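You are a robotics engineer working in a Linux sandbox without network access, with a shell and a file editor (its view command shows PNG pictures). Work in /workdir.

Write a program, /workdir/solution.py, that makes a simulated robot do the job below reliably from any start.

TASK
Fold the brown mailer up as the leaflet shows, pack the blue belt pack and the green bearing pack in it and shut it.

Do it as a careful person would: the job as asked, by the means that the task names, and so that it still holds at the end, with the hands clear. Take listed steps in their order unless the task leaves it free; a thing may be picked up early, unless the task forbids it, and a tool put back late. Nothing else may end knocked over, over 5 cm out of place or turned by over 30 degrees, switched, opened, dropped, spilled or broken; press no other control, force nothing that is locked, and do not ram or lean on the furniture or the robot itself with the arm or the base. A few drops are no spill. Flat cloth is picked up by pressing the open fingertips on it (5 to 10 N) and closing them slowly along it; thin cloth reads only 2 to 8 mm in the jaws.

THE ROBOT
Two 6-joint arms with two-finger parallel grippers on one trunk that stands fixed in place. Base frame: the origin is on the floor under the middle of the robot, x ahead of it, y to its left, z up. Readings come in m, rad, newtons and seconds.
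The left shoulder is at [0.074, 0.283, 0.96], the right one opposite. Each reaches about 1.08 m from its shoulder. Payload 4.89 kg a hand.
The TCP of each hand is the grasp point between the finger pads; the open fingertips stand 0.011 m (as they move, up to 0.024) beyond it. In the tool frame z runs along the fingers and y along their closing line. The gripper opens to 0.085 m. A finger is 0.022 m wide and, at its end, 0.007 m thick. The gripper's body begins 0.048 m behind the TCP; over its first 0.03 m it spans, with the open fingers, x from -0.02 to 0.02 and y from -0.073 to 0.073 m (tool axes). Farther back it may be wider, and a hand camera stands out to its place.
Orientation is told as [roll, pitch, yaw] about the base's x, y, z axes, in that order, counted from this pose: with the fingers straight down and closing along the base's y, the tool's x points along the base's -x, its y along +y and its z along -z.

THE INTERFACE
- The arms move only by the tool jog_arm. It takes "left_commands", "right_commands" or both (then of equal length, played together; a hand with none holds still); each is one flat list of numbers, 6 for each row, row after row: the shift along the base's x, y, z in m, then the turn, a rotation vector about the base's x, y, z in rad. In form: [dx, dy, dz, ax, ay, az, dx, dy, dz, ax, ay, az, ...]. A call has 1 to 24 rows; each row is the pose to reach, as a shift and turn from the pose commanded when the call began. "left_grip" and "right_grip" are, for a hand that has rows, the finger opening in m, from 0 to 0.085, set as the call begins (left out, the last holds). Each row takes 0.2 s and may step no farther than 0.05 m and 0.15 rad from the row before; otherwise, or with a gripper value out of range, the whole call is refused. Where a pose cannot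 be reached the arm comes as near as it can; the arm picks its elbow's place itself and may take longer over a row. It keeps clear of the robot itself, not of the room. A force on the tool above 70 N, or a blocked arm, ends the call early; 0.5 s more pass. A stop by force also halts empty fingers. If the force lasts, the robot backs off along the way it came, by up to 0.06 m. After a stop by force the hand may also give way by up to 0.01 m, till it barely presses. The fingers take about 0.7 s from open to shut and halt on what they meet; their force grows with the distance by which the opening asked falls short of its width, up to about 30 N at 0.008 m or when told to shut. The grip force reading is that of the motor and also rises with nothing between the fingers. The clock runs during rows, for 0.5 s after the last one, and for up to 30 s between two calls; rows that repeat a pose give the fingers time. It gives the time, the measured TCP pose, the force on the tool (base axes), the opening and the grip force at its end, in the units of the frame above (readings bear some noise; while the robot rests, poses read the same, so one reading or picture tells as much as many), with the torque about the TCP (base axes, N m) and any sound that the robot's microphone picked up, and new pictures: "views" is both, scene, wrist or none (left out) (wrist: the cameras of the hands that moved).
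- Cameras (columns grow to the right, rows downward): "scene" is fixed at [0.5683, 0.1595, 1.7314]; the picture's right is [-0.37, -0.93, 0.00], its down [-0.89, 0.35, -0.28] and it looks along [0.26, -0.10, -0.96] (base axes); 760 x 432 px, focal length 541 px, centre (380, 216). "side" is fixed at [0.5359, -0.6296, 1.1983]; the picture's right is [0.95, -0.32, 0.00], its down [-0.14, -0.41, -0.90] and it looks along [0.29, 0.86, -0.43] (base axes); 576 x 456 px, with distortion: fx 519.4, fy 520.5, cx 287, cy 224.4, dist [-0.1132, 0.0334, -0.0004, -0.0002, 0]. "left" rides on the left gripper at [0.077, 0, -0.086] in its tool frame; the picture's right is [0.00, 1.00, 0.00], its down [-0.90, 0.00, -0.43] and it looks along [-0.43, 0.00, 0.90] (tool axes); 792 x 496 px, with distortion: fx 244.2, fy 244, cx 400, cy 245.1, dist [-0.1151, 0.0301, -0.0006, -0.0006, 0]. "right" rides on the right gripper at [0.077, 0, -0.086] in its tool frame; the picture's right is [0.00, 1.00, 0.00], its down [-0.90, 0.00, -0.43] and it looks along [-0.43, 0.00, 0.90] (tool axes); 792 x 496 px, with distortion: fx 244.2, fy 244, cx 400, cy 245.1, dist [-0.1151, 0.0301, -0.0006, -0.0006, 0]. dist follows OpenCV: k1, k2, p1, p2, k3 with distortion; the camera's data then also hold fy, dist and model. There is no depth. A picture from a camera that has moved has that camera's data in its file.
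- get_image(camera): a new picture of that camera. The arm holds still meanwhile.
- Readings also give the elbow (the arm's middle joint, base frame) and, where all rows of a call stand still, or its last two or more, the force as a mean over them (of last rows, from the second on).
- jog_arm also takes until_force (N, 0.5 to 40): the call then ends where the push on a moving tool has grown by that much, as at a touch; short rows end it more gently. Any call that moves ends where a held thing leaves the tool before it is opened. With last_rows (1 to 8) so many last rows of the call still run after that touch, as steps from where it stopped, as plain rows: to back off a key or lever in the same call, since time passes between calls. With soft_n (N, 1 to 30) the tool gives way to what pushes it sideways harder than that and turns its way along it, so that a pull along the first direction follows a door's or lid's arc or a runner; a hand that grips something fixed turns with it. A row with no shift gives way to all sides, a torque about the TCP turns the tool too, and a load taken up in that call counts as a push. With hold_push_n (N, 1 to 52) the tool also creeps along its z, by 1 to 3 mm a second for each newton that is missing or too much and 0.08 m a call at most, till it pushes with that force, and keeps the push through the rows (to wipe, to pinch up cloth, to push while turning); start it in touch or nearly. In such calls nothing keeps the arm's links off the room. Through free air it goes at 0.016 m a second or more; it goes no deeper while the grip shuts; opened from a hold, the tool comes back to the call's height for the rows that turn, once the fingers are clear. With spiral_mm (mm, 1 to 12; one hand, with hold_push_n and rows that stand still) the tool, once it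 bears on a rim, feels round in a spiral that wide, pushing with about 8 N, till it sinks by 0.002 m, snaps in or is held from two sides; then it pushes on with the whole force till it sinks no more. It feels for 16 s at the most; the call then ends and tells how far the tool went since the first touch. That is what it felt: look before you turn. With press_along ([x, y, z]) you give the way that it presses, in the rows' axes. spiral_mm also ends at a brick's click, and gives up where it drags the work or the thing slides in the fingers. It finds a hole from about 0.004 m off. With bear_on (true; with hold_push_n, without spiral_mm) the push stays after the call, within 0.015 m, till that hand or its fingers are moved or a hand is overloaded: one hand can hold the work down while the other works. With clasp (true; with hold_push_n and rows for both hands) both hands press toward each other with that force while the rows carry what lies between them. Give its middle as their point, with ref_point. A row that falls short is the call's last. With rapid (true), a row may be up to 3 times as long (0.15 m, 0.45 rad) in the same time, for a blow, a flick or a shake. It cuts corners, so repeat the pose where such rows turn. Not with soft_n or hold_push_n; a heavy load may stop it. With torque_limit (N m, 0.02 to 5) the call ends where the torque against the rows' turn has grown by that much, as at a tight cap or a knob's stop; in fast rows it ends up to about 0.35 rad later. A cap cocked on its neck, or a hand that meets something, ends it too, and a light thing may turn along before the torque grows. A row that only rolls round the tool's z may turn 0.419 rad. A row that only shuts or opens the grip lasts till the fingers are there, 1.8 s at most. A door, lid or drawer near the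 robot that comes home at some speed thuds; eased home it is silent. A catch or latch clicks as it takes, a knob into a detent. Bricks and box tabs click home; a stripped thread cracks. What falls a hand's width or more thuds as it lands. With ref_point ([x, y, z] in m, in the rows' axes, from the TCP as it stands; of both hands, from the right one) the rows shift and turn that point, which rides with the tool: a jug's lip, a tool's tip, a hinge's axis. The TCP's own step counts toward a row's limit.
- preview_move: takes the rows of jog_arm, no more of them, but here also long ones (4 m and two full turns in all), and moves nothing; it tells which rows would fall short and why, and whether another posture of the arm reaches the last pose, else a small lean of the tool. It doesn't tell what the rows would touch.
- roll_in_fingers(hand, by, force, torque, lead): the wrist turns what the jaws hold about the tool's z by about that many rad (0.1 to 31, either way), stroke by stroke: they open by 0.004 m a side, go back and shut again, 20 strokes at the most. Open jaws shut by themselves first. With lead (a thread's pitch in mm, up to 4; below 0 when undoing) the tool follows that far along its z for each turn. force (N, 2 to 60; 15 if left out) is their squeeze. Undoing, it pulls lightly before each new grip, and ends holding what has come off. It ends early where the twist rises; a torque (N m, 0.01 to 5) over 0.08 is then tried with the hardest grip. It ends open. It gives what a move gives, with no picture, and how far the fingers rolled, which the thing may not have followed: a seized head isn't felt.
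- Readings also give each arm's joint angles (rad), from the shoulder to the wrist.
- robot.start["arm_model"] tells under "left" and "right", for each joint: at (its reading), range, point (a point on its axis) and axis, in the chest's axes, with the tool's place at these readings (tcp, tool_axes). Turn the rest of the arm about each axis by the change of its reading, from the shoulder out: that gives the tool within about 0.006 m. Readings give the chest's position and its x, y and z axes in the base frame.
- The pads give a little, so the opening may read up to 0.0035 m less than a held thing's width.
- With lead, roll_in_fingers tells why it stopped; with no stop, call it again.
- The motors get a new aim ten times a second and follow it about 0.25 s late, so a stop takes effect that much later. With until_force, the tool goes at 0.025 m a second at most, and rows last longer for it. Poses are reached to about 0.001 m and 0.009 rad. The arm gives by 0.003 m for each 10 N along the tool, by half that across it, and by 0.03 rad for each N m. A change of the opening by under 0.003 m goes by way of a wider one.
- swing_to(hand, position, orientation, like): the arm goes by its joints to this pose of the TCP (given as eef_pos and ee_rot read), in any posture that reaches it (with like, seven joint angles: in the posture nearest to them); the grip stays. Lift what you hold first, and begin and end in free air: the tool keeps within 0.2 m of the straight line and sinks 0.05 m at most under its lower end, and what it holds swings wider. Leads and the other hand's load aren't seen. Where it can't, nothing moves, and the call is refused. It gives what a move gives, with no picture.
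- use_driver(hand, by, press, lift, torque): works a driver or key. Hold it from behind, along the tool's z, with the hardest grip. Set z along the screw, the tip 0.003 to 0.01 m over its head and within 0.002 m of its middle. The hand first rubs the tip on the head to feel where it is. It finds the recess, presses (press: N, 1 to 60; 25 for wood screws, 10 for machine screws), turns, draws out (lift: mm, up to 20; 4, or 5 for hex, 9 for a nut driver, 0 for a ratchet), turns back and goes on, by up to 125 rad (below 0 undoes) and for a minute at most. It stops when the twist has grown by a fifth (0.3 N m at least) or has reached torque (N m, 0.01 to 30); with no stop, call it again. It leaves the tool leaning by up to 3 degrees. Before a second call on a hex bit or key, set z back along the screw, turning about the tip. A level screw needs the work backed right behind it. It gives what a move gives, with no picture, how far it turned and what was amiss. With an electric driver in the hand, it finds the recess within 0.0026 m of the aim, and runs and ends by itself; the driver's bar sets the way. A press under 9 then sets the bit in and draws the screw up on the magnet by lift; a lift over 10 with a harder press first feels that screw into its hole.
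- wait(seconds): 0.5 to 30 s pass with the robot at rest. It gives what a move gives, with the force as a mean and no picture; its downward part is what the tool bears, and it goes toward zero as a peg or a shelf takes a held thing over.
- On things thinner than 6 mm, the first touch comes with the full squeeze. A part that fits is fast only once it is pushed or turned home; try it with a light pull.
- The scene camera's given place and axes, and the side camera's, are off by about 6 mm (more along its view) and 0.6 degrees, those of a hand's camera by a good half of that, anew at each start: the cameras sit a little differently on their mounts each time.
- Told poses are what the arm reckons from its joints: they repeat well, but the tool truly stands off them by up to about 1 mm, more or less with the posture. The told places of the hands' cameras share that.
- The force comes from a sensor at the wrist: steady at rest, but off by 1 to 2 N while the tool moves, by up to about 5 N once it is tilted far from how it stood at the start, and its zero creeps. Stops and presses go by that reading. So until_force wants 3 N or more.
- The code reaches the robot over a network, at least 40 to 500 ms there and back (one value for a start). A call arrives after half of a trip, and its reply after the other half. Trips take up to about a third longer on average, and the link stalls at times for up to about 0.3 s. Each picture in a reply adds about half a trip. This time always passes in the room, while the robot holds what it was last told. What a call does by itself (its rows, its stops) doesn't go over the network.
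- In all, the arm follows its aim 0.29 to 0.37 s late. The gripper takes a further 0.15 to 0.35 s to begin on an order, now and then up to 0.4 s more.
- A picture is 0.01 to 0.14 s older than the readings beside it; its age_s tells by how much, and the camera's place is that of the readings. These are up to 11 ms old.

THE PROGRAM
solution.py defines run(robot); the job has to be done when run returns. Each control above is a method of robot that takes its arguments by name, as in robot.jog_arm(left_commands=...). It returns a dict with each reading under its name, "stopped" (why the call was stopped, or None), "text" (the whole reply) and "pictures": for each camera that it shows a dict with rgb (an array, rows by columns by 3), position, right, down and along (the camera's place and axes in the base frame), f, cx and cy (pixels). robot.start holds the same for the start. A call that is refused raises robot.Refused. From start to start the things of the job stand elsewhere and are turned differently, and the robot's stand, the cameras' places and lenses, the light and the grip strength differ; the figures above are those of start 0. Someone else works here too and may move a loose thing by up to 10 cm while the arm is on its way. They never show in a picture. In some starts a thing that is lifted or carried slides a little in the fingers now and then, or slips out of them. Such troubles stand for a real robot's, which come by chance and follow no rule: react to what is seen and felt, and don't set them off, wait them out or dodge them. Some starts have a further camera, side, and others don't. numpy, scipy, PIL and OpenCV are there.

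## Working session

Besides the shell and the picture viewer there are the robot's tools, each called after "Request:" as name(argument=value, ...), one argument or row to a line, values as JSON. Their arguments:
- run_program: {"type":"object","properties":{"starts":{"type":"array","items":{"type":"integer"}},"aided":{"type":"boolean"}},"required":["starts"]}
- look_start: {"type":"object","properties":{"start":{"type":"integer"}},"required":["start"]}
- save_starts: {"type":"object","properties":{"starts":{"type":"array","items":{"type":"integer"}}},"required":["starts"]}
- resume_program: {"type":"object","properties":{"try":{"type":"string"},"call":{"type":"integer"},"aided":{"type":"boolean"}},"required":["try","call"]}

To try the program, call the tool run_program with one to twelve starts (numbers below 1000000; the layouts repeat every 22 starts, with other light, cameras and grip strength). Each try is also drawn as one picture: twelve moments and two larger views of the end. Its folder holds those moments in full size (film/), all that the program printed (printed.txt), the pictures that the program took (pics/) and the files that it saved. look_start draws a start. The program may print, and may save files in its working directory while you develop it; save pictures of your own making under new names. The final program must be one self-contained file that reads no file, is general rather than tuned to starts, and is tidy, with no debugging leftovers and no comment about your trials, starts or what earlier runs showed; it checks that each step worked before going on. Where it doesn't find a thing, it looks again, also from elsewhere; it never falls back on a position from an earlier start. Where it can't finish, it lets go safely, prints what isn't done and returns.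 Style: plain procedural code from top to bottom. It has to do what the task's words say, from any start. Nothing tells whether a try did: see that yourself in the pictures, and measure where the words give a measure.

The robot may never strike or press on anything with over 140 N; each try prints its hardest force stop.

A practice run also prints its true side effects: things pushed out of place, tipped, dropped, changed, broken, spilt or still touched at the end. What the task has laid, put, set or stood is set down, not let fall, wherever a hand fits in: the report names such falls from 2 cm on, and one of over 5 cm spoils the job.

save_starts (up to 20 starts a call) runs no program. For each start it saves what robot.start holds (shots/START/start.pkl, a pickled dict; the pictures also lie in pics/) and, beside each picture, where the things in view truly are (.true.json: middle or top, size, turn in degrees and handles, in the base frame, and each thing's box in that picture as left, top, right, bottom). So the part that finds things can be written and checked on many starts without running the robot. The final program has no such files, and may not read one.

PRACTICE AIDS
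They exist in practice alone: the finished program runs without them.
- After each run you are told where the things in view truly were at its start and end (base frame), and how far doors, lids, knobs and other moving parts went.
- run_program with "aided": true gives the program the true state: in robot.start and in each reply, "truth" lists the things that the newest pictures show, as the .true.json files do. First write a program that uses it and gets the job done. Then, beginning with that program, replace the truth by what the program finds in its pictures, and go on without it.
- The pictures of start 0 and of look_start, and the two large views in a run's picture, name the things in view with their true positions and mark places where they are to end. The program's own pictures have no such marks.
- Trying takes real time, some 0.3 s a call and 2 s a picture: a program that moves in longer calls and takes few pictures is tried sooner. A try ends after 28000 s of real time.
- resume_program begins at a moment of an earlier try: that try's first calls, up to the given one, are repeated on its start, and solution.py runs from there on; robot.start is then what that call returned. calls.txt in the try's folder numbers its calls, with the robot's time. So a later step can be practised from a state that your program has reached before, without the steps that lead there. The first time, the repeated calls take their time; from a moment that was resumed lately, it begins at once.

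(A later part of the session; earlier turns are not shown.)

```bash
cd /workdir; cat n/a_base.py n/b_see.py
```

```text
"""Fold a roll-end mailer, pack two packs in it and shut it.

Lengths are in mm and angles in degrees. Most places are given in the mailer's
frame: origin on the table under the middle of its base, x to the right as seen
from its front, y toward the lid, z up.
"""
import re

import cv2
import numpy as np
from scipy.spatial.transform import Rotation

HANDS = ('left', 'right')
SIDE = {'left': -1, 'right': 1}
OTHER = {'left': 'right', 'right': 'left'}
SHOULDER = {'left': np.array([60.0, 420, 960]), 'right': np.array([60.0, -420, 960])}
TABLE = 740.0    # a first guess at the table's height, which is then measured
INSET = 32.0     # the middle of the base lies this far behind the table's edge while it is folded
# On a table beside the robot no one place suits both arms for all folds. The mailer goes from station to
# station, each given as the way along the table's edge, the way behind it and the turn from it.
STATIONS = {'walls': (720, INSET, 0), 'right ears': (620, 100, -75), 'left roll': (750, 80, -31),
            'right roll': (615, 98, -90)}
DOWN = np.diag([-1.0, 1.0, -1.0])

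S = {}


class GiveUp(Exception):
    """A step did not work and cannot be made good."""


# ---------------------------------------------------------------- geometry

def vec(*a):
    return np.array(a, float)


def unit(v):
    v = np.asarray(v, float)
    return v / np.linalg.norm(v)


def sin(a):
    return np.sin(np.radians(a))


def cos(a):
    return np.cos(np.radians(a))


def turn(rotvec):
    return cv2.Rodrigues(np.radians(np.asarray(rotvec, float)))[0]


def rx(a):
    return turn([a, 0, 0])


def ry(a):
    return turn([0, a, 0])


def rz(a):
    return turn([0, 0, a])


def rotvec_of(R):
    return Rotation.from_matrix(R).as_rotvec(degrees=True)


def wrap(a, period=360):
    return (a + period / 2) % period - period / 2


# ---------------------------------------------------------------- the mailer's shape

def rectangle(x0, x1, y0, y1):
    return [(x0, y0), (x1, y0), (x1, y1), (x0, y1)]


def make_panels():
    """Name -> (parent, a point of its crease, way it runs from there, outline on the flat blank)."""
    notch = [(10 * cos(a), -114.5 + 10 * sin(a)) for a in range(180, -1, -30)]
    ear = [(0, 2.5), (47, 2.5), (51, 6), (51, 41), (27, 54), (0, 56)]
    wing = [(0, 2.5), (23, 12), (38, 30), (48, 50), (48, 83), (0, 102)]
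    flap = [(77, 224), (77, 255), (74, 265.5), (66.5, 273), (56.5, 275.5)]
    panels = {
        'base': (None, None, None, rectangle(-93.3, 93.3, -56.5, 56.5)),
        'front': ('base', (0, -56.5), (0, -1), [(90, -114.5), (90, -56.5), (-90, -56.5), (-90, -114.5)] + notch),
        'back': ('base', (0, 56.5), (0, 1), rectangle(-90, 90, 56.5, 114.5)),
        'lid': ('back', (0, 114.5), (0, 1), rectangle(-82, 82, 114.5, 224)),
        'flap': ('lid', (0, 224), (0, 1), flap + [(-x, y) for x, y in flap[::-1]]),
    }
    for h, s in SIDE.items():
        for wall, e in (('front', -1), ('back', 1)):
            outline = [(s * (90 + r), e * (56.5 + d)) for r, d in ear]
            panels[f'{h} {wall} ear'] = (wall, (s * 90, 0), (s, 0), outline)
        panels[h + ' outer'] = ('base', (s * 93.3, 0), (s, 0), rectangle(s * 93.3, s * 151.3, -57, 57))
        panels[h + ' top'] = (h + ' outer', (s * 151.3, 0), (s, 0), rectangle(s * 151.3, s * 158.1, -55, 55))
        panels[h + ' inner'] = (h + ' top', (s * 158.1, 0), (s, 0), rectangle(s * 158.1, s * 213.3, -52.5, 52.5))
        panels[h + ' wing'] = ('lid', (s * 82, 0), (s, 0), [(s * (82 + d), 114.5 + t) for d, t in wing])
    return panels


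def make_rim(panels):
    """Points along the outlines: panel number, place, direction along the edge, direction out of the panel."""
    rows = []
    for i, (_, _, _, outline) in enumerate(panels.values()):
        a = np.array(outline, float)
        b = np.roll(a, -1, 0)
        sense = np.sign((a[:, 0] * b[:, 1] - a[:, 1] * b[:, 0]).sum())
        for p, q in zip(a, b):
            n = int(np.linalg.norm(q - p) / 4)
            t = unit(q - p)
            for k in range(n):
                rows.append([i, *(p + (q - p) * (k + 0.5) / n), 1.5, *t, 0, sense * t[1], -sense * t[0], 0])
    rows = np.array(rows)
    return rows[:, 0].astype(int), rows[:, 1:4], rows[:, 4:7], rows[:, 7:10]


PANELS = make_panels()
RIM = make_rim(PANELS)
CARD = (0.18, 0.29)


def flat_mailer(x, y, yaw):
    return {**dict.fromkeys(PANELS, 0.0), 'x': x, 'y': y, 'yaw': yaw, 'z': TABLE, 'roll': 0.0, 'pitch': 0.0}


def place_panels(q):
    """Turn and shift of each panel from the flat blank into the base frame."""
    placed = {}
    for name, (parent, point, way, _) in PANELS.items():
        if parent is None:
            placed[name] = rz(q['yaw']) @ ry(q['roll']) @ rx(q['pitch']), vec(q['x'], q['y'], q['z'])
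        else:
            R, t = placed[parent]
            fold = turn(q[name] * vec(way[1], -way[0], 0))
            c = vec(*point, 1.5)
            placed[name] = R @ fold, t + R @ (c - fold @ c)
    return np.array([p[0] for p in placed.values()]), np.array([p[1] for p in placed.values()])


# ---------------------------------------------------------------- pictures

def make_shot(name, picture):
    """A picture with its camera and the colour measures that the searches use."""
    rgb = cv2.GaussianBlur(picture['rgb'].astype(np.float32), (0, 0), 0.7)
    light = np.percentile(rgb[::4, ::4].max(2), 95)
    logs = np.log(rgb + 0.04 * light)
    dist = picture.get('dist')
    return {
        'name': name, 'rgb': rgb, 'bright': rgb.max(2) / light,
        'red': logs[..., 0] - logs[..., 1], 'yellow': logs[..., 1] - logs[..., 2],
        'position': 1000 * vec(*picture['position']),
        'axes': np.array([picture['right'], picture['down'], picture['along']], float).T,
        'focal': vec(picture['f'], picture.get('fy') or picture['f']),
        'centre': vec(picture['cx'], picture['cy']),
        'dist': np.zeros(5) if dist is None else vec(*dist),
    }


def mount(shot, q):
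    """The camera's place and axes, corrected for the way it sits on its mount."""
    e = vec(*(q.get((shot['name'], i), 0.0) for i in range(6)))
    return shot['position'] + shot['axes'] @ e[:3], shot['axes'] @ turn(e[3:])


def project(shot, q, points):
    """Pixels of points in the base frame, and whether each lies well before the lens."""
    position, axes = mount(shot, q)
    c = (points - position) @ axes
    depth = np.maximum(c[..., 2], 0.3 * np.linalg.norm(c[..., :2], axis=-1) + 1)
    x, y = c[..., 0] / depth, c[..., 1] / depth
    k1, k2, p1, p2, k3 = shot['dist']
    r2 = x * x + y * y
    g = 1 + r2 * (k1 + r2 * (k2 + r2 * k3))
    u = x * g + 2 * p1 * x * y + p2 * (r2 + 2 * x * x)
    v = y * g + p1 * (r2 + 2 * y * y) + 2 * p2 * x * y
    return np.stack([u, v], -1) * shot['focal'] + shot['centre'], depth == c[..., 2]


def sample(image, pixels, outside=np.nan):
    grid = pixels.astype(np.float32)
    flat = grid.ndim == 2
    out = cv2.remap(image, grid[None] if flat else grid, None, cv2.INTER_LINEAR, borderValue=(outside,) * 3)
    return out[0] if flat else out


def table_grid(x0, x1, y0, y1, step, z):
    x, y = np.meshgrid(np.arange(x0, x1, step), np.arange(y0, y1, step))
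    return np.stack([x, y, np.full_like(x, z)], -1)


def from_above(shot, q, grid, key):
    pixels, ahead = project(shot, q, grid)
    pixels[~ahead] = -9
    return sample(shot[key], pixels)


def silhouette(shot, q):
    """Mask of the mailer in a picture, at twice the picture's size."""
    rows, cols = shot['red'].shape
    mask = np.zeros((2 * rows, 2 * cols), np.uint8)
    R, t = place_panels(q)
    for i, (_, _, _, outline) in enumerate(PANELS.values()):
        a = np.array(outline, float)
        ring = (a[:, None] + (np.roll(a, -1, 0) - a)[:, None] * np.arange(8)[:, None] / 8).reshape(-1, 2)
        for z in (0, 1.5, 3):
            pixels = project(shot, q, np.c_[ring, np.full(len(ring), z)] @ R[i].T + t[i])[0]
            cv2.fillPoly(mask, [np.round(16 * (2 * pixels + 0.5)).astype(np.int32)], 255, shift=4)
    return mask


def learn_card(shot, q):
    """Note the card's colour in this camera, from where the mailer is known to lie."""
    inside = cv2.erode(silhouette(shot, q)[::2, ::2], np.ones((7, 7))) > 0
    inside &= shot['bright'] > 0.35
    if inside.sum() < 500:
        return False
    S['card', shot['name']] = np.median(shot['red'][inside]), np.median(shot['yellow'][inside])
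    return True


def cardness(shot):
    """About 1 on card, 0 on the room behind it, not a number where it is too dark to tell."""
    if 'card' not in shot:
        red0, yellow0 = S['card', shot['name']]
        red, yellow = shot['red'] - red0, shot['yellow'] - yellow0
        off_hue = np.maximum(np.abs(0.85 * red - 0.53 * yellow) - 0.09, 0)
        card = np.clip(1 + (red + yellow) / 0.42, 0, 1) - off_hue / 0.12
        card[(shot['bright'] < 0.27) & (card < 0.5)] = np.nan
        shot['card'] = np.clip(card, 0, 1).astype(np.float32)
    return shot['card']


def match_outline(shot, q, reach):
    """Pair points of the mailer's expected outline with the nearest edge of card in the picture."""
    panel, flat, along, out = RIM
    R, t = place_panels(q)
    R, t = R[panel], t[panel]
    points = np.einsum('nij,nj->ni', R, flat) + t
    pixels, ahead = project(shot, q, points)
    step = lambda d: project(shot, q, points + np.einsum('nij,nj->ni', R, d))[0] - pixels
    tangent = step(along)
    length = np.linalg.norm(tangent, axis=1) + 1e-9
    normal = tangent[:, ::-1] * [1, -1] / length[:, None]
    normal *= np.where((normal * step(out)).sum(1) < 0, -1, 1)[:, None]
    face = step(np.tile(vec(0, 0, 1.5), (len(flat), 1)))
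    sign = np.where((normal * face).sum(1) < 0, -1, 1)[:, None]
    flat, pixels = flat + sign * vec(0, 0, 1.5), pixels + sign * face
    mask = silhouette(shot, q)
    free = lambda d: sample(mask, 2 * (pixels + d * normal) + 0.5, 255) < 64
    keep = ahead & free(1.5) & free(3.5) & (length > 0.2)
    panel, flat, pixels, normal, length = panel[keep], flat[keep], pixels[keep], normal[keep], length[keep]
    if not keep.any():
        return None
    offsets = np.arange(-reach - 4, reach + 5.0)
    profile = sample(cardness(shot), pixels[:, None] + offsets[:, None] * normal[:, None])
    n = len(offsets) - 7
    window = np.stack([profile[:, i:i + n] for i in range(8)])
    inner, outer = window[:2].mean(0), window[6:].mean(0)
    half = (inner + outer) / 2
    edge = (window[3] >= half) & (window[4] < half) & (inner > 0.6) & (inner - outer > 0.3)
    place = offsets[:n] + 1.5 + np.clip((window[2:6] - outer) / np.maximum(inner - outer, 0.1), 0, 1).sum(0)
    edge &= np.isfinite(place)
    best = np.where(edge, np.abs(place), np.inf).argmin(1)
    rows = np.arange(len(best))
    found = edge[rows, best]
    visible = np.isfinite(profile[:, reach:reach + 9]).all(1)
    goal = (pixels * normal).sum(1) + place[rows, best]
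    return {'panel': panel[found], 'flat': flat[found], 'normal': normal[found], 'goal': goal[found],
            'weight': np.minimum(length[found], 1), 'visible': visible.sum()}


def misfit(matches, q):
    R, t = place_panels(q)
    out = []
    for shot, m in matches:
        points = np.einsum('nij,nj->ni', R[m['panel']], m['flat']) + t[m['panel']]
        out.append((project(shot, q, points)[0] * m['normal']).sum(1) - m['goal'])
    return np.concatenate(out)


def fit_mailer(shots, guess, slack, reaches=(30, 22, 16, 10, 6, 4, 3)):
    """Fit the values named in slack to the outlines in the shots.

    Gives the new values, the share of the outline that agrees, and the doubt left in each value.
    """
    q = dict(guess)
    names = list(slack)
    firmness = 1 / vec(*slack.values()) ** 2
    for reach in reaches:
        matches = [(shot, match_outline(shot, q, reach)) for shot in shots]
        matches = [(shot, m) for shot, m in matches if m and len(m['goal'])]
        if not matches:
            return dict(guess), 0.0, dict(slack)
        error = misfit(matches, q)
        slope = np.stack([(misfit(matches, {**q, k: q.get(k, 0.0) + 0.05}) - error) / 0.05 for k in names], 1)
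        drift = vec(*(q.get(k, 0.0) - guess.get(k, 0.0) for k in names))
        weights = np.concatenate([m['weight'] for _, m in matches]) / 4
        change = np.zeros(len(names))
        for scale in (reach / 2, reach / 3, reach / 4, reach / 4):
            w = weights / (1 + ((error + slope @ change) / scale) ** 2) ** 2 / max(1, scale)
            normal = slope.T @ (slope * w[:, None]) + np.diag(firmness)
            change = -np.linalg.solve(normal, slope.T @ (w * error) + firmness * drift)
        for k, d in zip(names, change):
            q[k] = q.get(k, 0.0) + d
    agree = (np.abs(error + slope @ change) < 2).sum() / max(sum(m['visible'] for _, m in matches), 30)
    return q, agree, dict(zip(names, np.sqrt(np.diag(np.linalg.inv(normal)))))


def stands_out(shots, q, name):
    """Whether a panel that should be folded in is seen standing out beyond the rest of the mailer."""
    grown = lambda mask, n: cv2.dilate(mask, np.ones((n, n))) > 0
    for angle in range(-60, 61, 15):
        inside, around = [], []
        for shot in shots:
            rest, whole = (silhouette(shot, {**q, name: a})[::2, ::2] for a in (q[name], angle))
            beyond = ~grown(rest, 7) & np.isfinite(cardness(shot))
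            inside += list(cardness(shot)[beyond & (whole > 0)])
            around += list(cardness(shot)[beyond & grown(whole, 21) & (whole == 0)])
        if min(len(inside), len(around)) > 200 and np.mean(inside) - np.mean(around) > 0.62:
            return True
    return False


def spot_blank(shot):
    """Rough place of the flat blank: the best match of its shape with what is brown."""
    step, half = 5.0, 64
    grid = table_grid(-100, 1400, -900, 1000, step, TABLE + 3)
    red, yellow = (np.nan_to_num(from_above(shot, {}, grid, k)) for k in ('red', 'yellow'))
    brown = np.clip(np.minimum(1.6 * red, yellow), -0.2, 0.5).astype(np.float32)
    best = (-1, None)
    for yaw in range(-180, 180, 5):
        shape = np.zeros((2 * half + 1,) * 2, np.uint8)
        for _, _, _, outline in PANELS.values():
            corners = np.array(outline, float) @ rz(yaw)[:2, :2].T / step + half
            cv2.fillPoly(shape, [np.round(corners).astype(np.int32)], 1)
        margin = cv2.dilate(shape, np.ones((13, 13))) - shape
        inside = shape - cv2.erode(shape, np.ones((13, 13)))
        pattern = (inside / inside.sum() - margin / margin.sum()).astype(np.float32)
        _, score, _, (i, j) = cv2.minMaxLoc(cv2.matchTemplate(brown, pattern, cv2.TM_CCORR))
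        if score > best[0]:
            best = (score, flat_mailer(*grid[j + half, i + half, :2], yaw))
    return best[1] if best[0] > 0.12 else None


def find_edge(shots, q):
    """The table's edge before the flat blank: the yaw that faces it squarely, and a point on it."""
    grid = table_grid(-420, 420, -340, 160, 2.0, 0.0) @ rz(q['yaw']).T + vec(q['x'], q['y'], q['z'])
    points = []
    for shot in shots:
        pixels, ahead = project(shot, q, grid)
        pixels[~ahead] = -9
        blank = sample(cv2.dilate(silhouette(shot, q), np.ones((13, 13))), 2 * pixels, 0) > 0
        tint = cv2.blur(shot['red'] + shot['yellow'], (3, 3))
        tint, bright = sample(tint, pixels), sample(shot['bright'], pixels)
        beside = (cv2.dilate(blank.astype(np.uint8), np.ones((31, 31))) > 0) & ~blank & (bright > 0.3)
        if beside.sum() < 200:
            continue
        grey = np.percentile(tint[beside], 35)
        table = (tint < grey + 0.14) & (bright > 0.3) & ~blank
        beyond = (tint >= grey + 0.14) & (bright > 0.12) & ~blank
        rim = table[4:-4] & table[6:-2] & table[8:] & ~table[3:-5] & beyond[2:-6] & beyond[:-8]
        points.append((grid[4:-4] + grid[3:-5])[rim][:, :2] / 2)
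    points = np.concatenate(points or [np.zeros((0, 2))])
    if len(points) < 60:
        return None
    best = (0, None, None)
    for yaw in q['yaw'] + np.arange(-50, 50, 0.5):
        depth = points @ vec(-sin(yaw), cos(yaw))
        votes = np.convolve(np.bincount(((depth - depth.min()) / 2).astype(int)), [1, 1, 1], 'same')
        if votes.max() > best[0]:
            best = (votes.max(), yaw, np.abs(depth - depth.min() - 2 * votes.argmax() - 1) < 4)
    votes, yaw, on_line = best
    middle = points[on_line].mean(0)
    _, spread, axes = np.linalg.svd(points[on_line] - middle, full_matrices=False)
    if votes < 60 or spread[0] / np.sqrt(votes) < 50:
        return None
    return yaw + wrap(np.degrees(np.arctan2(axes[0, 1], axes[0, 0])) - yaw, 180), middle


PACKS = {'blue': (110, 45), 'green': (75, 40)}
PACK_HEIGHT = 16


def pack_pattern(name, yaw, step):
    """Weights that pick out a pack's coloured band and its white half against their surroundings."""
    length, width = PACKS[name]
    n = int(np.hypot(length + 70, width + 70) / 2 / step) + 1
    x, y = np.meshgrid(*[np.arange(-n, n + 1) * step] * 2)
    u, v = x * cos(yaw) + y * sin(yaw), y * cos(yaw) - x * sin(yaw)
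    box = lambda a, v0, v1: np.clip(np.minimum(a - abs(u), np.minimum(v - v0, v1 - v)) / step + 0.5, 0, 1)
    grown = lambda d: box(length / 2 + d, -width / 2 - d, width / 2 + d)
    mean = lambda a: a / a.sum()
    band, white = box(length / 2, 1.5, width / 2), box(length / 2, -width / 2, 1.5)
    colour = mean(band) - mean(grown(9) - band) - 2 * mean(grown(35) - grown(18))
    light = mean(white) - mean(box(length / 2 + 9, -width / 2 - 9, 1.5) - white)
    return colour.astype(np.float32), light.astype(np.float32)


def match_pack(shot, q, name, grid, yaws):
    """Best match of a pack's top in a grid of points: score, place, yaw."""
    step = grid[0, 1, 0] - grid[0, 0, 0]
    red, yellow, bright = (from_above(shot, q, grid, k) for k in ('red', 'yellow', 'bright'))
    red0, yellow0 = S.get(('card', shot['name']), CARD)
    red, yellow = np.nan_to_num(red - red0 + CARD[0]), np.nan_to_num(yellow - yellow0 + CARD[1])
    tint = -(red + yellow) if name == 'blue' else 2 * np.minimum(-red, yellow)
    tint = np.clip(tint - 0.15, 0, 0.55).astype(np.float32)
    pale = (np.log(np.fmax(bright, 0.3)) - np.abs(red) - np.abs(yellow)).astype(np.float32)
    best = (0.0, None, None)
    for yaw in yaws:
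        colour, light = pack_pattern(name, yaw, step)
        a = cv2.filter2D(tint, -1, colour, borderType=cv2.BORDER_REPLICATE)
        b = cv2.filter2D(pale, -1, light, borderType=cv2.BORDER_REPLICATE)
        score = np.sqrt(np.maximum(a, 0) * np.clip(b if step > 3 else 0.4 * b + 0.25, 0, 0.6))
        j, i = np.unravel_index(score.argmax(), score.shape)
        if score[j, i] > best[0]:
            best = (score[j, i], grid[j, i], yaw)
    return best


def find_pack(shots, q, name, middle, span):
    """Place and yaw of a pack that lies within span of a point, by the shots that agree best; or None."""
    around = lambda p, r, step: table_grid(p[0] - r, p[0] + r, p[1] - r, p[1] + r, step, q['z'] + PACK_HEIGHT + 1)
    found = []
    for shot in shots:
        score, place, yaw = match_pack(shot, q, name, around(middle, span, 4.0), range(0, 360, 12))
        if score > 0.08:
            found.append(match_pack(shot, q, name, around(place, 100, 2.0), yaw + np.arange(-9, 10, 3))
                         + (shot['name'] in HANDS,))
    found = [f for f in found if f[0] > 0.16]
    if not found:
        return None
    groups = [[g for g in found if np.linalg.norm(g[1] - f[1]) < 30] for f in found]
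    group = max(groups, key=lambda g: sum(f[0] ** 2 for f in g))
    return max(group, key=lambda f: (f[3], f[0]))[:3]
```

```bash
cd /workdir; cat n/c_move.py
```

```text
# ---------------------------------------------------------------- hands

def frame():
    """Axes and origin of the mailer's frame."""
    q = S['mailer']
    return rz(q['yaw']), vec(q['x'], q['y'], q['z'])


def to_base(point):
    M, origin = frame()
    return origin + M @ vec(*point)


def to_mailer(point):
    M, origin = frame()
    return M.T @ (point - origin)


def on_panel(name, point):
    """Where a point of the flat blank is now, in the mailer's frame."""
    turns, shifts = place_panels(S['mailer'])
    i = list(PANELS).index(name)
    return to_mailer(turns[i] @ vec(*point) + shifts[i])


def lean(tilt=0, toward=0, camera=-90):
    """A hand that leans toward one azimuth (0 right, -90 front), with its camera at another."""
    return turn(tilt * vec(-sin(toward), cos(toward), 0)) @ rz(camera - 180) @ DOWN


def outward(h):
    return 90 - 90 * SIDE[h]


def tip_depth(opening):
    """How far the fingertips stand beyond the TCP."""
    return np.sqrt(57.5 ** 2 - (opening / 2 - 5.5) ** 2) - 33


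def tip(point, R, opening=0, offset=(0, 0, 0)):
    """The pose that puts the middle of the fingertips, or a point offset from it, at a point of the mailer."""
    R = frame()[0] @ R
    return to_base(point) - R @ (vec(0, 0, tip_depth(opening)) + offset), R


def measured(h):
    reply = S['reply']
    R = Rotation.from_euler('xyz', reply[h + '_ee_rot']).as_matrix() @ DOWN
    return 1000 * vec(*reply[h + '_eef_pos']) - vec(0, 0, S['sag'][h]), R


def opening_of(h):
    return 1000 * S['reply'][h + '_grip_width']


def tip_of(h):
    p, R = measured(h)
    return to_mailer(p + R[:, 2] * tip_depth(min(85, opening_of(h))))


def shifted(pose, by):
    return pose[0] + frame()[0] @ vec(*by), pose[1]


def here(h, by=(0, 0, 0)):
    return shifted(S['aim'][h], by)


def between(a, b, t):
    return a[0] + t * (b[0] - a[0]), turn(t * rotvec_of(b[1] @ a[1].T)) @ a[1]


def rows_along(paths, step, pause):
    """Cut the hands' paths into rows of equal number."""
    rows = {h: [S['aim'][h]] for h in paths}
    for i in range(max(map(len, paths.values()))):
        legs = {h: (rows[h][-1], path[min(i, len(path) - 1)]) for h, path in paths.items()}
        count = max(max(np.linalg.norm(b[0] - a[0]) / step, np.linalg.norm(rotvec_of(b[1] @ a[1].T)) / 8)
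                    for a, b in legs.values())
        count = max(1, int(np.ceil(count - 1e-6)))
        for h, (a, b) in legs.items():
            rows[h] += [between(a, b, k / count) for k in range(1, count + 1)]
    return {h: r[1:] + r[-1:] * pause for h, r in rows.items()}


def stopping_point(h, poses):
    """The aim at which a move along these poses was stopped, and the row in which that lies."""
    p = measured(h)[0]
    spots = []
    for a, b in zip(poses, poses[1:]):
        d = b[0] - a[0]
        spots.append(between(a, b, np.clip((p - a[0]) @ d / max(d @ d, 1e-9), 0, 1)))
    i = int(np.argmin([np.linalg.norm(spot[0] - p) for spot in spots]))
    return (spots[i] if np.linalg.norm(spots[i][0] - p) < 3 else measured(h)), i


def play(rows, **options):
    """One call of jog_arm with these poses. Gives why it was stopped, and how many rows it has dealt with."""
    commands = {}
    for h, poses in rows.items():
        p0, R0 = S['aim'][h]
        commands[h + '_commands'] = [float(v) for p, R in poses
                                     for v in np.r_[(p - p0) / 1000, np.radians(rotvec_of(R @ R0.T))]]
    reply = S['reply'] = S['robot'].jog_arm(**commands, **options)
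    S['clicks'] += reply['text'].count('click')
    stopped, guarded = reply['stopped'] or '', 'until_force' in options
    short = re.search(r'out of reach.*?row (\d+).*?short by ([\d.]+) m and ([\d.]+) rad', reply['text'])
    overloaded = 'passed its limit' in stopped
    for h, poses in rows.items():
        S['aim'][h], done = stopping_point(h, [S['aim'][h]] + poses) if stopped else (poses[-1], len(poses))
        if short or overloaded or 'the measured one' in stopped and not guarded:
            S['aim'][h] = measured(h)
    if overloaded and not guarded or 'blocked' in stopped:
        raise GiveUp('an arm ran into something')
    if short and (float(short[2]) > 0.012 or float(short[3]) > 0.1):
        raise GiveUp('a pose was out of reach')
    return ('', int(short[1])) if short else (stopped, done)


def move(paths, grips=None, step=40, pause=1, carrying=False, **options):
    """Move the hands along their paths. False if a touch, or the loss of what is carried, ended it."""
    rows = rows_along({h: p if isinstance(p, list) else [p] for h, p in paths.items()}, step, pause)
    grips = {h + '_grip': float(w) / 1000 for h, w in (grips or {}).items() if w is not None}
    while any(rows.values()):
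        stopped, done = play({h: r[:24] for h, r in rows.items()}, **grips, **options)
        if stopped and (carrying or 'left the tool' not in stopped):
            return False
        rows, grips = {h: r[done:] for h, r in rows.items()}, {}
        if any(rows.values()):
            rows = rows_along(rows, step, 0)
    return True


def go(h, path, grip=None, **options):
    return move({h: path}, {h: grip}, **options)


def both(path_of, grip=None, **options):
    return move({h: path_of(h) for h in HANDS}, dict.fromkeys(HANDS, grip), **options)


def set_grip(h, grip):
    go(h, here(h), grip, pause=3)


def press(h, force, grip=None, pause=5):
    """Press straight down with this force, and keep it up until the hand is next moved."""
    go(h, here(h), grip, pause=pause, hold_push_n=force, bear_on=True, press_along=[0, 0, -1])
    S['aim'][h] = measured(h)


def bear_down(h, force):
    """Lower the hand onto what is just under it and hold that down."""
    if go(h, here(h, (0, 0, -25)), until_force=4, pause=0):
        raise GiveUp('nothing was under the hand that should hold the mailer')
    press(h, force)


def ease_off(h, grip=None, by=(0, 0, 16)):
    """Take a pressing hand off its work, and note where it then truly is."""
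    go(h, here(h, by), grip)
    S['aim'][h] = measured(h)


def edge_place(point):
    """How far a point lies along the table's edge and behind it."""
    yaw, on_edge = S['edge']
    return point[:2] @ vec(cos(yaw), sin(yaw)), (point[:2] - on_edge) @ vec(-sin(yaw), cos(yaw))


def station():
    """How far the mailer lies along the table's edge and behind it, and how far it is turned from it."""
    return *edge_place(to_base((0, 0, 0))), wrap(S['mailer']['yaw'] - S['edge'][0])


def by_edge(along, inset):
    """The point of the table that lies so far along its edge and behind it."""
    yaw, on_edge = S['edge']
    return rz(yaw) @ vec(along, on_edge @ vec(-sin(yaw), cos(yaw)) + inset, S['mailer']['z'])


def table_beside():
    """Whether the table stands at the robot's left and not before it."""
    return wrap(S['edge'][0] + 90) > 45


def sideways():
    """Whether the mailer faces the edge of such a table, and so turns its left side to the robot."""
    return table_beside() and station()[2] > -45


def aside():
    """A pose of the right hand off a table that stands beside the robot, with the mailer in view."""
    return by_edge(640, -230) + vec(0, 0, 160), rz(S['edge'][0]) @ lean(20, -110, -110)


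def home(h):
    return aside() if h == 'right' and sideways() else tip((SIDE[h] * 200, 0, 135), lean())


def glide(goal):
    """Move the model of the mailer to a station in small steps, pausing at each."""
    start, (x, y, _) = S['mailer'], by_edge(*goal[:2])
    change = {'x': x - start['x'], 'y': y - start['y'], 'yaw': goal[2] - station()[2]}
    for t in np.linspace(0, 1, 8):
        S['mailer'] = {**start, **{k: start[k] + t * d for k, d in change.items()}}
        yield


def move_box(h, goal, **options):
    """Slide and turn the mailer, which this hand grips, to a station."""
    point, R = to_mailer(S['aim'][h][0]), frame()[0].T @ S['aim'][h][1]
    go(h, [(to_base(point), frame()[0] @ R) for _ in glide(goal)], step=15, **options)


def wrist_of(h, pose):
    """Where the arm's first wrist joint is in this pose, counted from the middle of its shoulder."""
    p, R = pose
    wrist = p - 242 * R[:, 2] - SHOULDER[h]
    out = np.sqrt(max(wrist[0] ** 2 + wrist[1] ** 2 - 134 ** 2, 1))
    bearing = np.degrees(np.arctan2(wrist[1], wrist[0]) - SIDE[h] * np.arctan2(134, out))
    ahead, across = vec(cos(bearing), sin(bearing), 0), vec(-sin(bearing), cos(bearing), 0)
    link = unit(np.cross(R[:, 2], across))
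    return out * ahead + vec(0, 0, wrist[2]) - 100 * link * np.sign(link @ ahead)


def reach_to_spare(h, pose):
    """By how much the arm could still stretch in this pose."""
    return 817 - np.linalg.norm(wrist_of(h, pose))


def suits_arm(h, pose, margin):
    """Whether the arm takes this pose with ease, and keeps its wrist from what leans at the back of the table."""
    wrist = wrist_of(h, pose)
    back = 337 - margin + 0.53 * (SHOULDER[h][2] + wrist[2] - S['mailer']['z'])
    return (15 < reach_to_spare(h, pose) < 520 and edge_place(SHOULDER[h] + wrist)[1] < back
            and unit(wrist[:2]) @ unit(pose[1][:2, 0]) < 0.85)


def clearance(pose, opening):
    """Least distance between a hand in this pose and the edges of the mailer's panels."""
    p, R = pose
    turns, shifts = place_panels(S['mailer'])
    points = (np.einsum('nij,nj->ni', turns[RIM[0]], RIM[1]) + shifts[RIM[0]] - p) @ R
    points[:, 2] -= tip_depth(opening)
    half = opening / 2
    parts = [((0, 0, -18), (11, half + 10, 18)), ((0, 0, -48), (20, half / 2 + 36, 12)),
             ((0, 0, -80), (20, half / 7 + 62, 20)), ((0, 0, -200), (42, 48, 100)), ((72, 0, -112), (26, 24, 24))]
    return min(np.linalg.norm(np.maximum(np.abs(points - middle) - size, 0), axis=1).min() for middle, size in parts)


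# ---------------------------------------------------------------- looking

def take(*cameras):
    return [make_shot(c, S['robot'].get_image(camera=c)['pictures'][c]) for c in cameras]


def usual_slack(q):
    slack = {'x': 6, 'y': 6, 'yaw': 3}
    for name in list(PANELS)[1:]:
        slack[name] = 1 if abs(q[name]) < 4 else 2 if name.endswith(('top', 'inner')) else 6
    return slack


def look(*hands, **expected):
    """Find the mailer again from these hands. True if the folds named have come to the angles expected."""
    shots = S['shots'] = take(*(hands or HANDS))
    before = S['mailer']
    after = {**before, **{name.replace('_', ' '): angle for name, angle in expected.items()}}
    q, agree, _ = fit_mailer(shots, after, usual_slack(after))
    changed = True
    if expected and agree < 0.9:
        old, old_agree, _ = fit_mailer(shots, before, usual_slack(before))
        if old_agree > agree + 0.05 and max(abs(old[k] - after[k]) for k in PANELS) > 20:
            q, agree, changed = old, old_agree, False
    if agree < 0.6:
        q, agree = max([(q, agree), search_around(shots, after)], key=lambda f: f[1])
    if agree < 0.4:
        if hands:
            return look(**expected)
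        raise GiveUp('the mailer is not to be seen as it should be')
    S['mailer'], S['agree'] = q, agree
    return changed


def search_around(shots, guess):
    """Fit a mailer that may have been moved by a hand's width."""
    fits = []
    for dx in range(-90, 91, 45):
        for dy in range(-90, 91, 45):
            start = {**guess, 'x': guess['x'] + dx, 'y': guess['y'] + dy}
            fits.append(fit_mailer(shots, start, {'x': 40, 'y': 40, 'yaw': 15}, (45, 30, 18, 10, 6))[:2])
    q = max(fits, key=lambda f: f[1])[0]
    return fit_mailer(shots, q, usual_slack(q))[:2]


def fold(change, cameras, what, **expected):
    """Make a fold and see that it is there; make it once more if it is not."""
    for _ in range(2):
        change()
        if look(*cameras, **expected):
            return
    raise GiveUp(what + ' would not fold')
```

```bash
cd /workdir; sed -n 1,420p n/d_steps.py
```

```text
# ---------------------------------------------------------------- finding the blank

def find_blank():
    """Find the flat blank roughly, with any camera, from higher up if need be."""
    for attempt in range(3):
        for camera in ('scene',) + HANDS:
            shot, = take(camera)
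            q = spot_blank(shot)
            if q is None or not learn_card(shot, q):
                continue
            q, agree, _ = fit_mailer([shot], q, {'x': 20, 'y': 20, 'yaw': 10, 'z': 20}, (16, 10, 6, 4, 3))
            if agree > 0.7:
                S['mailer'] = q
                return shot
        both(lambda h: (vec(450 + 100 * attempt, -SIDE[h] * (450 - 250 * attempt), 1080), DOWN))
    raise GiveUp('the flat mailer was not found')


def calibrate(shots, height_slack):
    """Find how the hand cameras sit on their mounts, and with that where the blank lies."""
    slack = {(h, i): 3 if i < 3 else 0.35 for h in HANDS for i in range(6)}
    guess = {**S['mailer'], **dict.fromkeys(slack, 0.0)}
    return fit_mailer(shots, guess, {**slack, 'x': 20, 'y': 20, 'yaw': 3, 'z': height_slack})[:2]


def survey():
    """Look at the blank from several sides; find the table's edge and the packs."""
    for _ in range(3):
        first, shots = find_blank(), []
        q = S['mailer']
        for swing in (55, -55):
            both(lambda h: (vec(q['x'] - 70, q['y'] - SIDE[h] * 150, q['z'] + 195), rz(SIDE[h] * swing) @ DOWN), 0)
            shots += take(*HANDS)
        for shot in shots:
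            learn_card(shot, q)
        S['mailer'], agree = calibrate(shots, 20)
        edge = find_edge(shots, S['mailer'])
        if agree > 0.7 and edge:
            break
    else:
        raise GiveUp('the mailer and the edge of its table could not be made out')
    if not -135 < wrap(edge[0]) < 45:
        raise GiveUp('the table stands where the arms cannot fold at its edge')
    S['survey'], S['edge'] = (shots, S['mailer']), edge
    for name in PACKS:
        S[name] = find_pack(shots + [first], S['mailer'], name, to_base((0, 100, 0)), 450)


def corner(h, end, gap, z):
    """A shut finger in the corner behind (end 1) or before (end -1) a side panel of the flat blank."""
    s, toward = (-SIDE[h], -170 if h == 'left' else -90) if sideways() else (SIDE[h], -90)
    pose = lambda tilt, z: tip((s * (141 + gap), end * (56 + gap), z), lean(tilt, toward), offset=(11 * end, 7 * s, 0))
    tilt = next((t for t in range(10, 40, 3) if reach_to_spare(h, pose(t, 110)) > 20), 40)
    return pose(tilt if end > 0 or toward < -90 else 0, z)


def reach_corners(end, gap=5):
    """Bring the fingers down just over two corners, following the blank if it is moved meanwhile."""
    low = False
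    for _ in range(8):
        before = S['mailer']
        both(lambda h: corner(h, end, gap, 14 if low else 110), 0)
        look()
        still = np.hypot(S['mailer']['x'] - before['x'], S['mailer']['y'] - before['y']) < (5 if low else 12)
        if low and still:
            return
        if low:
            both(lambda h: here(h, (0, 0, 96)))
            look()
        low = still
    raise GiveUp('the mailer does not lie still')


def feel_table():
    """Touch the table beside the blank, and correct the cameras and the hands by its true height."""
    for gap, allowed in ((5, 1.8), (10, 3.5), (10, 3.5)):
        reach_corners(1, gap)
        heights = {}
        for h in HANDS:
            go(h, corner(h, 1, gap, -12), until_force=3, pause=0)
            p, R = measured(h)
            heights[h] = p[2] + tip_depth(0) * R[2, 2] - 11 * abs(R[2, 0]) - 7 * abs(R[2, 1]) + 0.4
        if abs(heights['left'] - heights['right']) < allowed:
            break
    else:
        raise GiveUp('the fingers did not get down beside the mailer')
    table, now = np.mean(list(heights.values())), S['mailer']
    for h in HANDS:
        S['sag'][h] = heights[h] - table
        S['aim'][h] = S['aim'][h][0] - vec(0, 0, S['sag'][h]), S['aim'][h][1]
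    shots, surveyed = S.pop('survey')
    S['mailer'] = {**surveyed, 'z': table}
    q, _ = calibrate(shots, 0.01)
    S['edge'] = find_edge(shots, q) or S['edge']
    S['mailer'] = {**q, **{k: now[k] + q[k] - surveyed[k] for k in ('x', 'y', 'yaw')}}


def drag_blank(end):
    """With the fingers in two corners, bring the blank square to the table's edge, its front wall over it."""
    goal = STATIONS['walls'] if sideways() else (np.clip(station()[0], -150, -100), INSET, 0)
    poses = [{h: corner(h, end, 0, 0.2) for h in HANDS} for _ in glide(goal)]
    both(lambda h: [pose[h] for pose in poses], step=12)
    both(lambda h: [corner(h, end, 3, 2), corner(h, end, 3, 100)])
    look()


def bring_to_edge():
    """Have the blank lie with its front over the table's edge, where a finger can get under it."""
    for _ in range(4):
        _, inset, skew = station()
        if abs(inset - INSET) < 4 and abs(skew) < 2:
            return
        end = 1 if inset + 2.6 * abs(skew) > INSET + 2 else -1
        if tip_of('left')[2] > 10:
            reach_corners(end)
            both(lambda h: corner(h, end, 5, 0.2), until_force=8)
        drag_blank(end)
    raise GiveUp("the mailer could not be brought to the table's edge")


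# ---------------------------------------------------------------- walls and ears

def raise_back_wall():
    """Tip the blank over the table's edge, slip a finger under the lid and swing the back wall up."""
    tilt, roll = (53, -28) if sideways() else (63, 0)
    under = lambda swing=0: lean(tilt, 180 - swing, -swing) @ rz(-roll)
    holder = lambda x, y, z: tip((x, y, z), lean(52, -90), 60, (11, 0, 0))

    def arc(a):
        swing, gap = 20 * np.clip((a - 30) / 60, 0, 1), np.interp(a, [10, 60, 140], [12, 9, 10])
        point = (-72, 56.5 + 118 * cos(a) + gap * sin(a), 1.5 + 118 * sin(a) - gap * cos(a))
        return tip(point, under(swing))

    go('right', [holder(0, -100, 70), holder(0, -100, 25)], 60, pause=0)
    go('left', tip((-175, 175, 67), under()), pause=0)
    go('right', holder(0, -100, -24), step=8)
    go('left', [tip((-150, 175, 42), under()), tip((-72, 175, 14), under())], step=20, pause=0)
    go('right', holder(0, -100, 10), step=8, pause=0)
    go('right', [holder(0, -100, 55), holder(-10, -8, 55), holder(-10, -8, 20)], pause=0)
    bear_down('right', 28)
    go('left', [arc(a) for a in range(20, 131, 10)])
    go('left', [arc(a) for a in (135, 140, 143, 146)], pause=2)
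    go('left', [arc(a) for a in range(130, 49, -10)] + [tip((-190, 135, 100), under(20)), home('left')])
    ease_off('right', 64)
    go('right', [holder(-10, -8, 50), holder(0, -130, 80), holder(150, -150, 100)])


def base_holder(side, x, y, z):
    return tip((SIDE[side] * x, y, z), lean(7 * sideways(), 90), 40)


def hold_base(h, side):
    """Hold the base down with two fingers, toward one side of it."""
    go(h, [base_holder(h, 200, 5, 130)] + [base_holder(side, 32, *p) for p in ((5, 110), (17, 50), (17, 14))], 40)
    bear_down(h, 25)


def free_base(h, side):
    ease_off(h, 44)
    go(h, [base_holder(side, 32, 10, 50), base_holder(side, 32, 5, 110), home(h)], 0)


def raise_front_wall(side):
    """From under the overhang, swing the front wall up and well past upright, so that it stays."""
    s = SIDE[side]
    finger = lambda x, y, z: tip((s * x, y, z), lean(45, -90))

    def arc(a):
        r, gap = np.interp(a, [0, 90], [50, 42]), np.interp(a, [0, 45, 90, 135, 180], [15, 13, 9, 2, 9])
        return finger(62, -56.5 - r * cos(a) - gap * sin(a), 1.5 + r * sin(a) - gap * cos(a))

    go('right', [finger(150 * s, -150, 100), finger(62, -150, 40), finger(62, -150, -22), finger(62, -112, -22)], 0)
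    go('right', [arc(a) for a in range(10, 161, 10)])
    go('right', [arc(a) for a in range(165, 186, 5)], until_force=12, pause=0)
    away = [finger(62, -120, 60), finger(90, -120, 110), tip((s * 190, -30, 130), lean(20, outward(side)))]
    go('right', [arc(a) for a in range(165, 59, -15)] + away)


def fold_ear(h, side, wall):
    """Push an ear round its crease until it nearly lies on its wall; it springs back to square."""
    s, end, tilt = SIDE[side], (1 if wall == 'back' else -1), S['mailer'][wall]
    up, inward, out = vec(0, end * cos(tilt), sin(tilt)), vec(0, -end * sin(tilt), cos(tilt)), vec(s, 0, 0)
    crease = vec(s * 90, end * 56.5, 1.5) + 24 * up

    def point(a, gap=10):
        return crease + 36 * (cos(a) * out + sin(a) * inward) + gap * (sin(a) * out - cos(a) * inward)

    def hand(a):
        pitch = np.interp(a, [30, 120], [-end * (95 - tilt), 12 * (end > 0)])
        return rx(pitch) @ lean(np.interp(a, [30, 110], [45, 25]), outward(side))

    behind = point(0, 28)
    go(h, [tip((s * 180, behind[1], 110), hand(0)), tip((s * 175, behind[1], 50), hand(0)), tip(behind, hand(0))], 0)
    go(h, [tip(point(a), hand(a)) for a in np.linspace(0, 160, 12)])
    away = [tip((s * 150, end * 45, 45), hand(60)), tip((s * 180, end * 45, 110), hand(60))]
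    go(h, [tip(point(a), hand(a)) for a in np.linspace(145, 60, 6)] + away)


def bend_wing(h, side):
    """Give a wing of the lid a first bend, so that the hand gets past it to the back ear."""
    finger = lambda x, before: tip(on_panel('lid', (SIDE[side] * x, 180, before)), lean(50, outward(side)))
    go(h, [finger(175, 50), finger(165, -22), finger(113, -22), finger(113, 70), finger(180, 70)], 0, step=30)


def fold_ears(h, side):
    fold(lambda: fold_ear(h, side, 'front'), [h], f'the {side} front ear', **{side + ' front ear': 83})
    if S['mailer'][side + ' wing'] < 12:
        bend_wing(h, side)
    fold(lambda: fold_ear(h, side, 'back'), [h], f'the {side} back ear', **{side + ' back ear': 83, side + ' wing': 47})


def lift_side(h, side):
    """From under the overhang, crease a side panel so that it stands off the table."""
    s = SIDE[side]
    finger = lambda x, y, z: tip((s * x, y, z), lean(50, -90))

    def arc(a):
        gap = np.interp(a, [0, 90], [13, 8])
        return finger(93.3 + 95 * cos(a) + gap * sin(a), np.interp(a, [0, 15], [-46, -40]),
                      1.5 + 95 * sin(a) - gap * cos(a))

    def lift():
        go(h, [finger(190, -90, 100), finger(188, -80, -25), finger(188, -47, -25)], 0)
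        go(h, [arc(a) for a in range(0, 81, 10)])
        away = [shifted(arc(20), (0, -45, 0)), shifted(arc(20), (s * 40, -45, 90))]
        go(h, [arc(a) for a in range(70, 19, -10)] + away + [tip((s * 220, -20, 135), lean(15, -90))])

    fold(lift, [h], f'the {side} side', **{side + ' outer': 35})


def turn_mailer(goal):
    """Pinch the front wall and turn the mailer by it to a station."""
    for _ in range(3):
        R = lean(90 - S['mailer']['front'], -90, -180)
        jaws = lambda above: tip(on_panel('front', (32, -90 - above, 1.5)), R)
        go('right', aside())
        go('left', [shifted(jaws(80), (-100, 20, 20)), jaws(80), jaws(0)], 30)
        set_grip('left', 0)
        if opening_of('left') > 1.5:
            move_box('left', goal)
        set_grip('left', 30)
        go('left', [jaws(80), shifted(jaws(80), (-100, 20, 20)), home('left')])
        go('right', home('right'))
        look()
        if abs(station()[2] - goal[2]) < 6:
            return
    raise GiveUp('the mailer could not be turned')


def right_walls(h):
    """Push the long walls back up, which the folding of their ears has bent outward."""
    for end in (1, -1):
        finger = lambda x, y, z: tip((SIDE[h] * x, end * y, z), rx(-end * 20) @ lean(45, outward(h)))
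        go(h, [finger(180, 100, 110), finger(150, 100, 50), finger(76, 100, 42)], 0, pause=0)
        go(h, finger(76, 66, 42), step=12)
        go(h, [finger(76, 100, 42), finger(150, 100, 50), finger(180, 100, 110)], pause=0)
    go(h, home(h))


# ---------------------------------------------------------------- rolling the sides

def hold_ears(h):
    """Pinch the tips of two ears and draw them down, which sets both long walls upright."""
    jaws = lambda x, y, z: tip((SIDE[h] * x, y, z), lean(35, -90))
    for y in (11.5, 14.5, 8.5, 11.5):
        go(h, [jaws(150, -40, 120), jaws(94, -20, 80), jaws(93, y, 27)], 26)
        go(h, jaws(91, y, 27), 0, pause=3)
        go(h, jaws(91, y - 1, 0), step=5, until_force=36)
        _, y, z = tip_of(h)
        go(h, jaws(91, y - 1, z - 1), step=4)
        if z < 14 and opening_of(h) > 1.5:
            S['mailer'] = {**S['mailer'], 'front': 90.0, 'back': 88.0}
            look(OTHER[h])
            if min(S['mailer']['front'], S['mailer']['back']) > 82:
                return
        free_ears(h)
        S['mailer'] = {**S['mailer'], 'front': 80.0, 'back': 72.0}
        look()
    raise GiveUp('the long walls could not be set upright')


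def free_ears(h):
    go(h, [here(h, (0, 0, 2)), here(h, (0, -25, 60)), here(h, (SIDE[h] * 70, -40, 110)), home(h)], 24)


def lean_lid_back(h):
    """Bend the lid back, out of the way of the inner walls and the packs."""
    s, R = SIDE[h], lean(30, -90)
    arc = lambda a: tip((s * 30, 56.5 + 80 * sin(a) - 6 * cos(a), 59.5 + 80 * cos(a) + 6 * sin(a)), R)
    go(h, [tip((s * 150, 0, 170), R), tip((s * 30, 0, 150), R), arc(-10)] + [arc(a) for a in range(0, 101, 10)], 0)
    go(h, [arc(a) for a in range(95, 9, -15)] + [tip((s * 150, 0, 170), R), home(h)])


def inner_wall_point(bend, r):
    """A point r along the inner wall when that is bent so far from the outer wall, and the wall's normal."""
    top = min(0.62 * bend, 45 + 0.25 * bend)
    crease = vec(93.3 - 6.8 * sin(top), 59.5 + 6.8 * cos(top))
    return crease + r * vec(-sin(bend), cos(bend)), vec(cos(bend), sin(bend))


def wrap_side(h):
    """One open finger raises a side and rolls its inner wall over; then the jaws close on both walls."""
    s = SIDE[h]
    hand = lambda tilt: lean(tilt, outward(h)) @ ry(-15)
    finger = lambda x, z, tilt=48, opening=59: tip((s * x, -4, z), hand(tilt), opening, (0, s * (opening / 2 + 3), -1))
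    arc = lambda a: (93.3 + 99 * cos(a) + 4.5 * sin(a), 1.5 + 99 * sin(a) - 4.5 * cos(a))
    go(h, [finger(*p, 48, 30) for p in ((245, 120), (232, 42), (205, 42), arc(30), arc(45))], 30, pause=0)
    path = [finger(*arc(a)) for a in range(50, 91, 10)]
    for bend in range(10, 91, 10):
        point, normal = inner_wall_point(bend, np.interp(bend, [20, 50, 80, 90], [32, 22, 22, 30]))
        path.append(finger(*(point + 4.5 * normal), np.interp(bend, [60, 90], [48, 42])))
    go(h, path, 59)
    for bend in (100, 120, 135, 150, 165):
        point, normal = inner_wall_point(bend, np.interp(bend, [120, 150], [36, 48]))
        inner, outer = point + 1.5 * normal, vec(95.3, np.interp(bend, [120, 150], [24, 11]))
        span, middle = outer - inner, (outer + inner) / 2
        width = np.linalg.norm(span)
        pose = tip((s * middle[0], -4, middle[1]), hand(np.degrees(np.arctan2(-span[1], span[0]))), width)
        go(h, pose, pause=0)
        if np.linalg.norm(S['reply'][h + '_force']) > 25:
            raise GiveUp(f'the {h} inner wall is caught on its way down')
        go(h, pose, width, pause=2)
    jaws = lambda z, tilt=0: tip((s * 89.5, -4, z), hand(tilt))
    for z in (15, 9, 9):
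        go(h, jaws(z), 0, step=3, pause=3)
        for rocking in (jaws(z + 4), jaws(z + 2, 10), jaws(z + 2, -6), jaws(z + 2)):
            if opening_of(h) > 14:
                go(h, rocking, step=3, pause=2)
        if 6 < opening_of(h) < 14:
            return
        set_grip(h, 24)
        go(h, jaws(9))
    raise GiveUp(f'the {h} side did not roll over')


def latch_side(h, ear_hand=None):
    """With the jaws still round the roll, press it down with the palm until its tabs click home."""
    jaws = lambda y, z, tilt: tip((SIDE[h] * 89.5, y, z), lean(tilt, -90))
    set_grip(h, 13)
    go(h, [jaws(12, 27, 30), jaws(34, 34, 48)], step=8)
    go(h, jaws(34, 14, 48), until_force=8, pause=0)
    set_grip(h, 7)
    press(h, 25)
    if ear_hand:
        set_grip(ear_hand, 24)
    for attempt in range(4):
        if attempt:
            press(h, 12, 13)
            press(h, 6, 0)
            press(h, 6, 7.5)
        press(h, 45 if attempt < 2 else 52, pause=8)
        if S['clicks']:
            press(h, 8, 0)
            return
    raise GiveUp(f'the tabs of the {h} side did not click home')


def roll_side(h, ear_hand=None):
    S['clicks'] = 0
    wrap_side(h)
    latch_side(h, ear_hand)
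    square = ('outer', 'top', 'inner', 'front ear', 'back ear')
    S['mailer'] = {**S['mailer'], **{f'{h} {name}': 90.0 for name in square}, 'front': 88.0, 'back': 86.0}


def release_roll(h):
    ease_off(h, 34, (0, -6, 14))
    go(h, [here(h, (0, -35, 50)), here(h, (SIDE[h] * 90, -45, 105)), home(h)])


def slide_onto_table():
    """Slide the box, by its left roll, fully onto the table and midway between the packs."""
    sides = [to_mailer(S[name][1])[0] for name in PACKS if S[name]]
    middle = np.clip(np.mean(sides), -60, 60) if len(sides) == 2 else 0
    along, _, skew = station()
    move_box('left', (np.clip(along + middle, -165, -80), 68, skew), hold_push_n=2, press_along=[0, 0, -1])


# ---------------------------------------------------------------- packing

def seek_pack(name):
    """Where a pack lies now: looked for where it was, then all round, then from elsewhere."""
    views = [(0, 135), (120, 170), (-40, 220)]
    for attempt, (y, z) in enumerate(views):
        if attempt:
            poses = {h: tip((SIDE[h] * 230, y, z), lean(25, -90)) for h in HANDS}
            move({**poses, 'right': tip((0, y - 390, z), lean(camera=0))} if table_beside() else poses)
        shots = take(*HANDS)
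        found = S[name] and find_pack(shots, S['mailer'], name, S[name][1], 190)
        found = found or find_pack(shots + take('scene'), S['mailer'], name, by_edge(station()[0], 190), 450)
        if found:
            S[name] = found
            if attempt:
                both(home)
            return
    raise GiveUp(f'the {name} pack was not found')


def pack_place(name):
    """Middle of a pack and the azimuth of its length, in the mailer's frame."""
    _, place, yaw = S[name]
    return to_mailer(place) * [1, 1, 0], wrap(yaw - S['mailer']['yaw'], 180)


def in_box(name):
    x, y, _ = pack_place(name)[0]
    return abs(x) < 85 and abs(y) < 55


def before_box(name):
    return pack_place(name)[0][1] < -110


def grip_pose(grip, middle, azimuth, height):
    """The hand's pose on a pack that lies so, with the pack's underside at this height."""
    camera = azimuth + grip['camera']
    point = middle + rz(camera) @ vec(grip['shift'], 0, height + grip['low'] + 11 * sin(grip['tilt']))
    return tip(point, lean(grip['tilt'], camera, camera), grip['width'])
```

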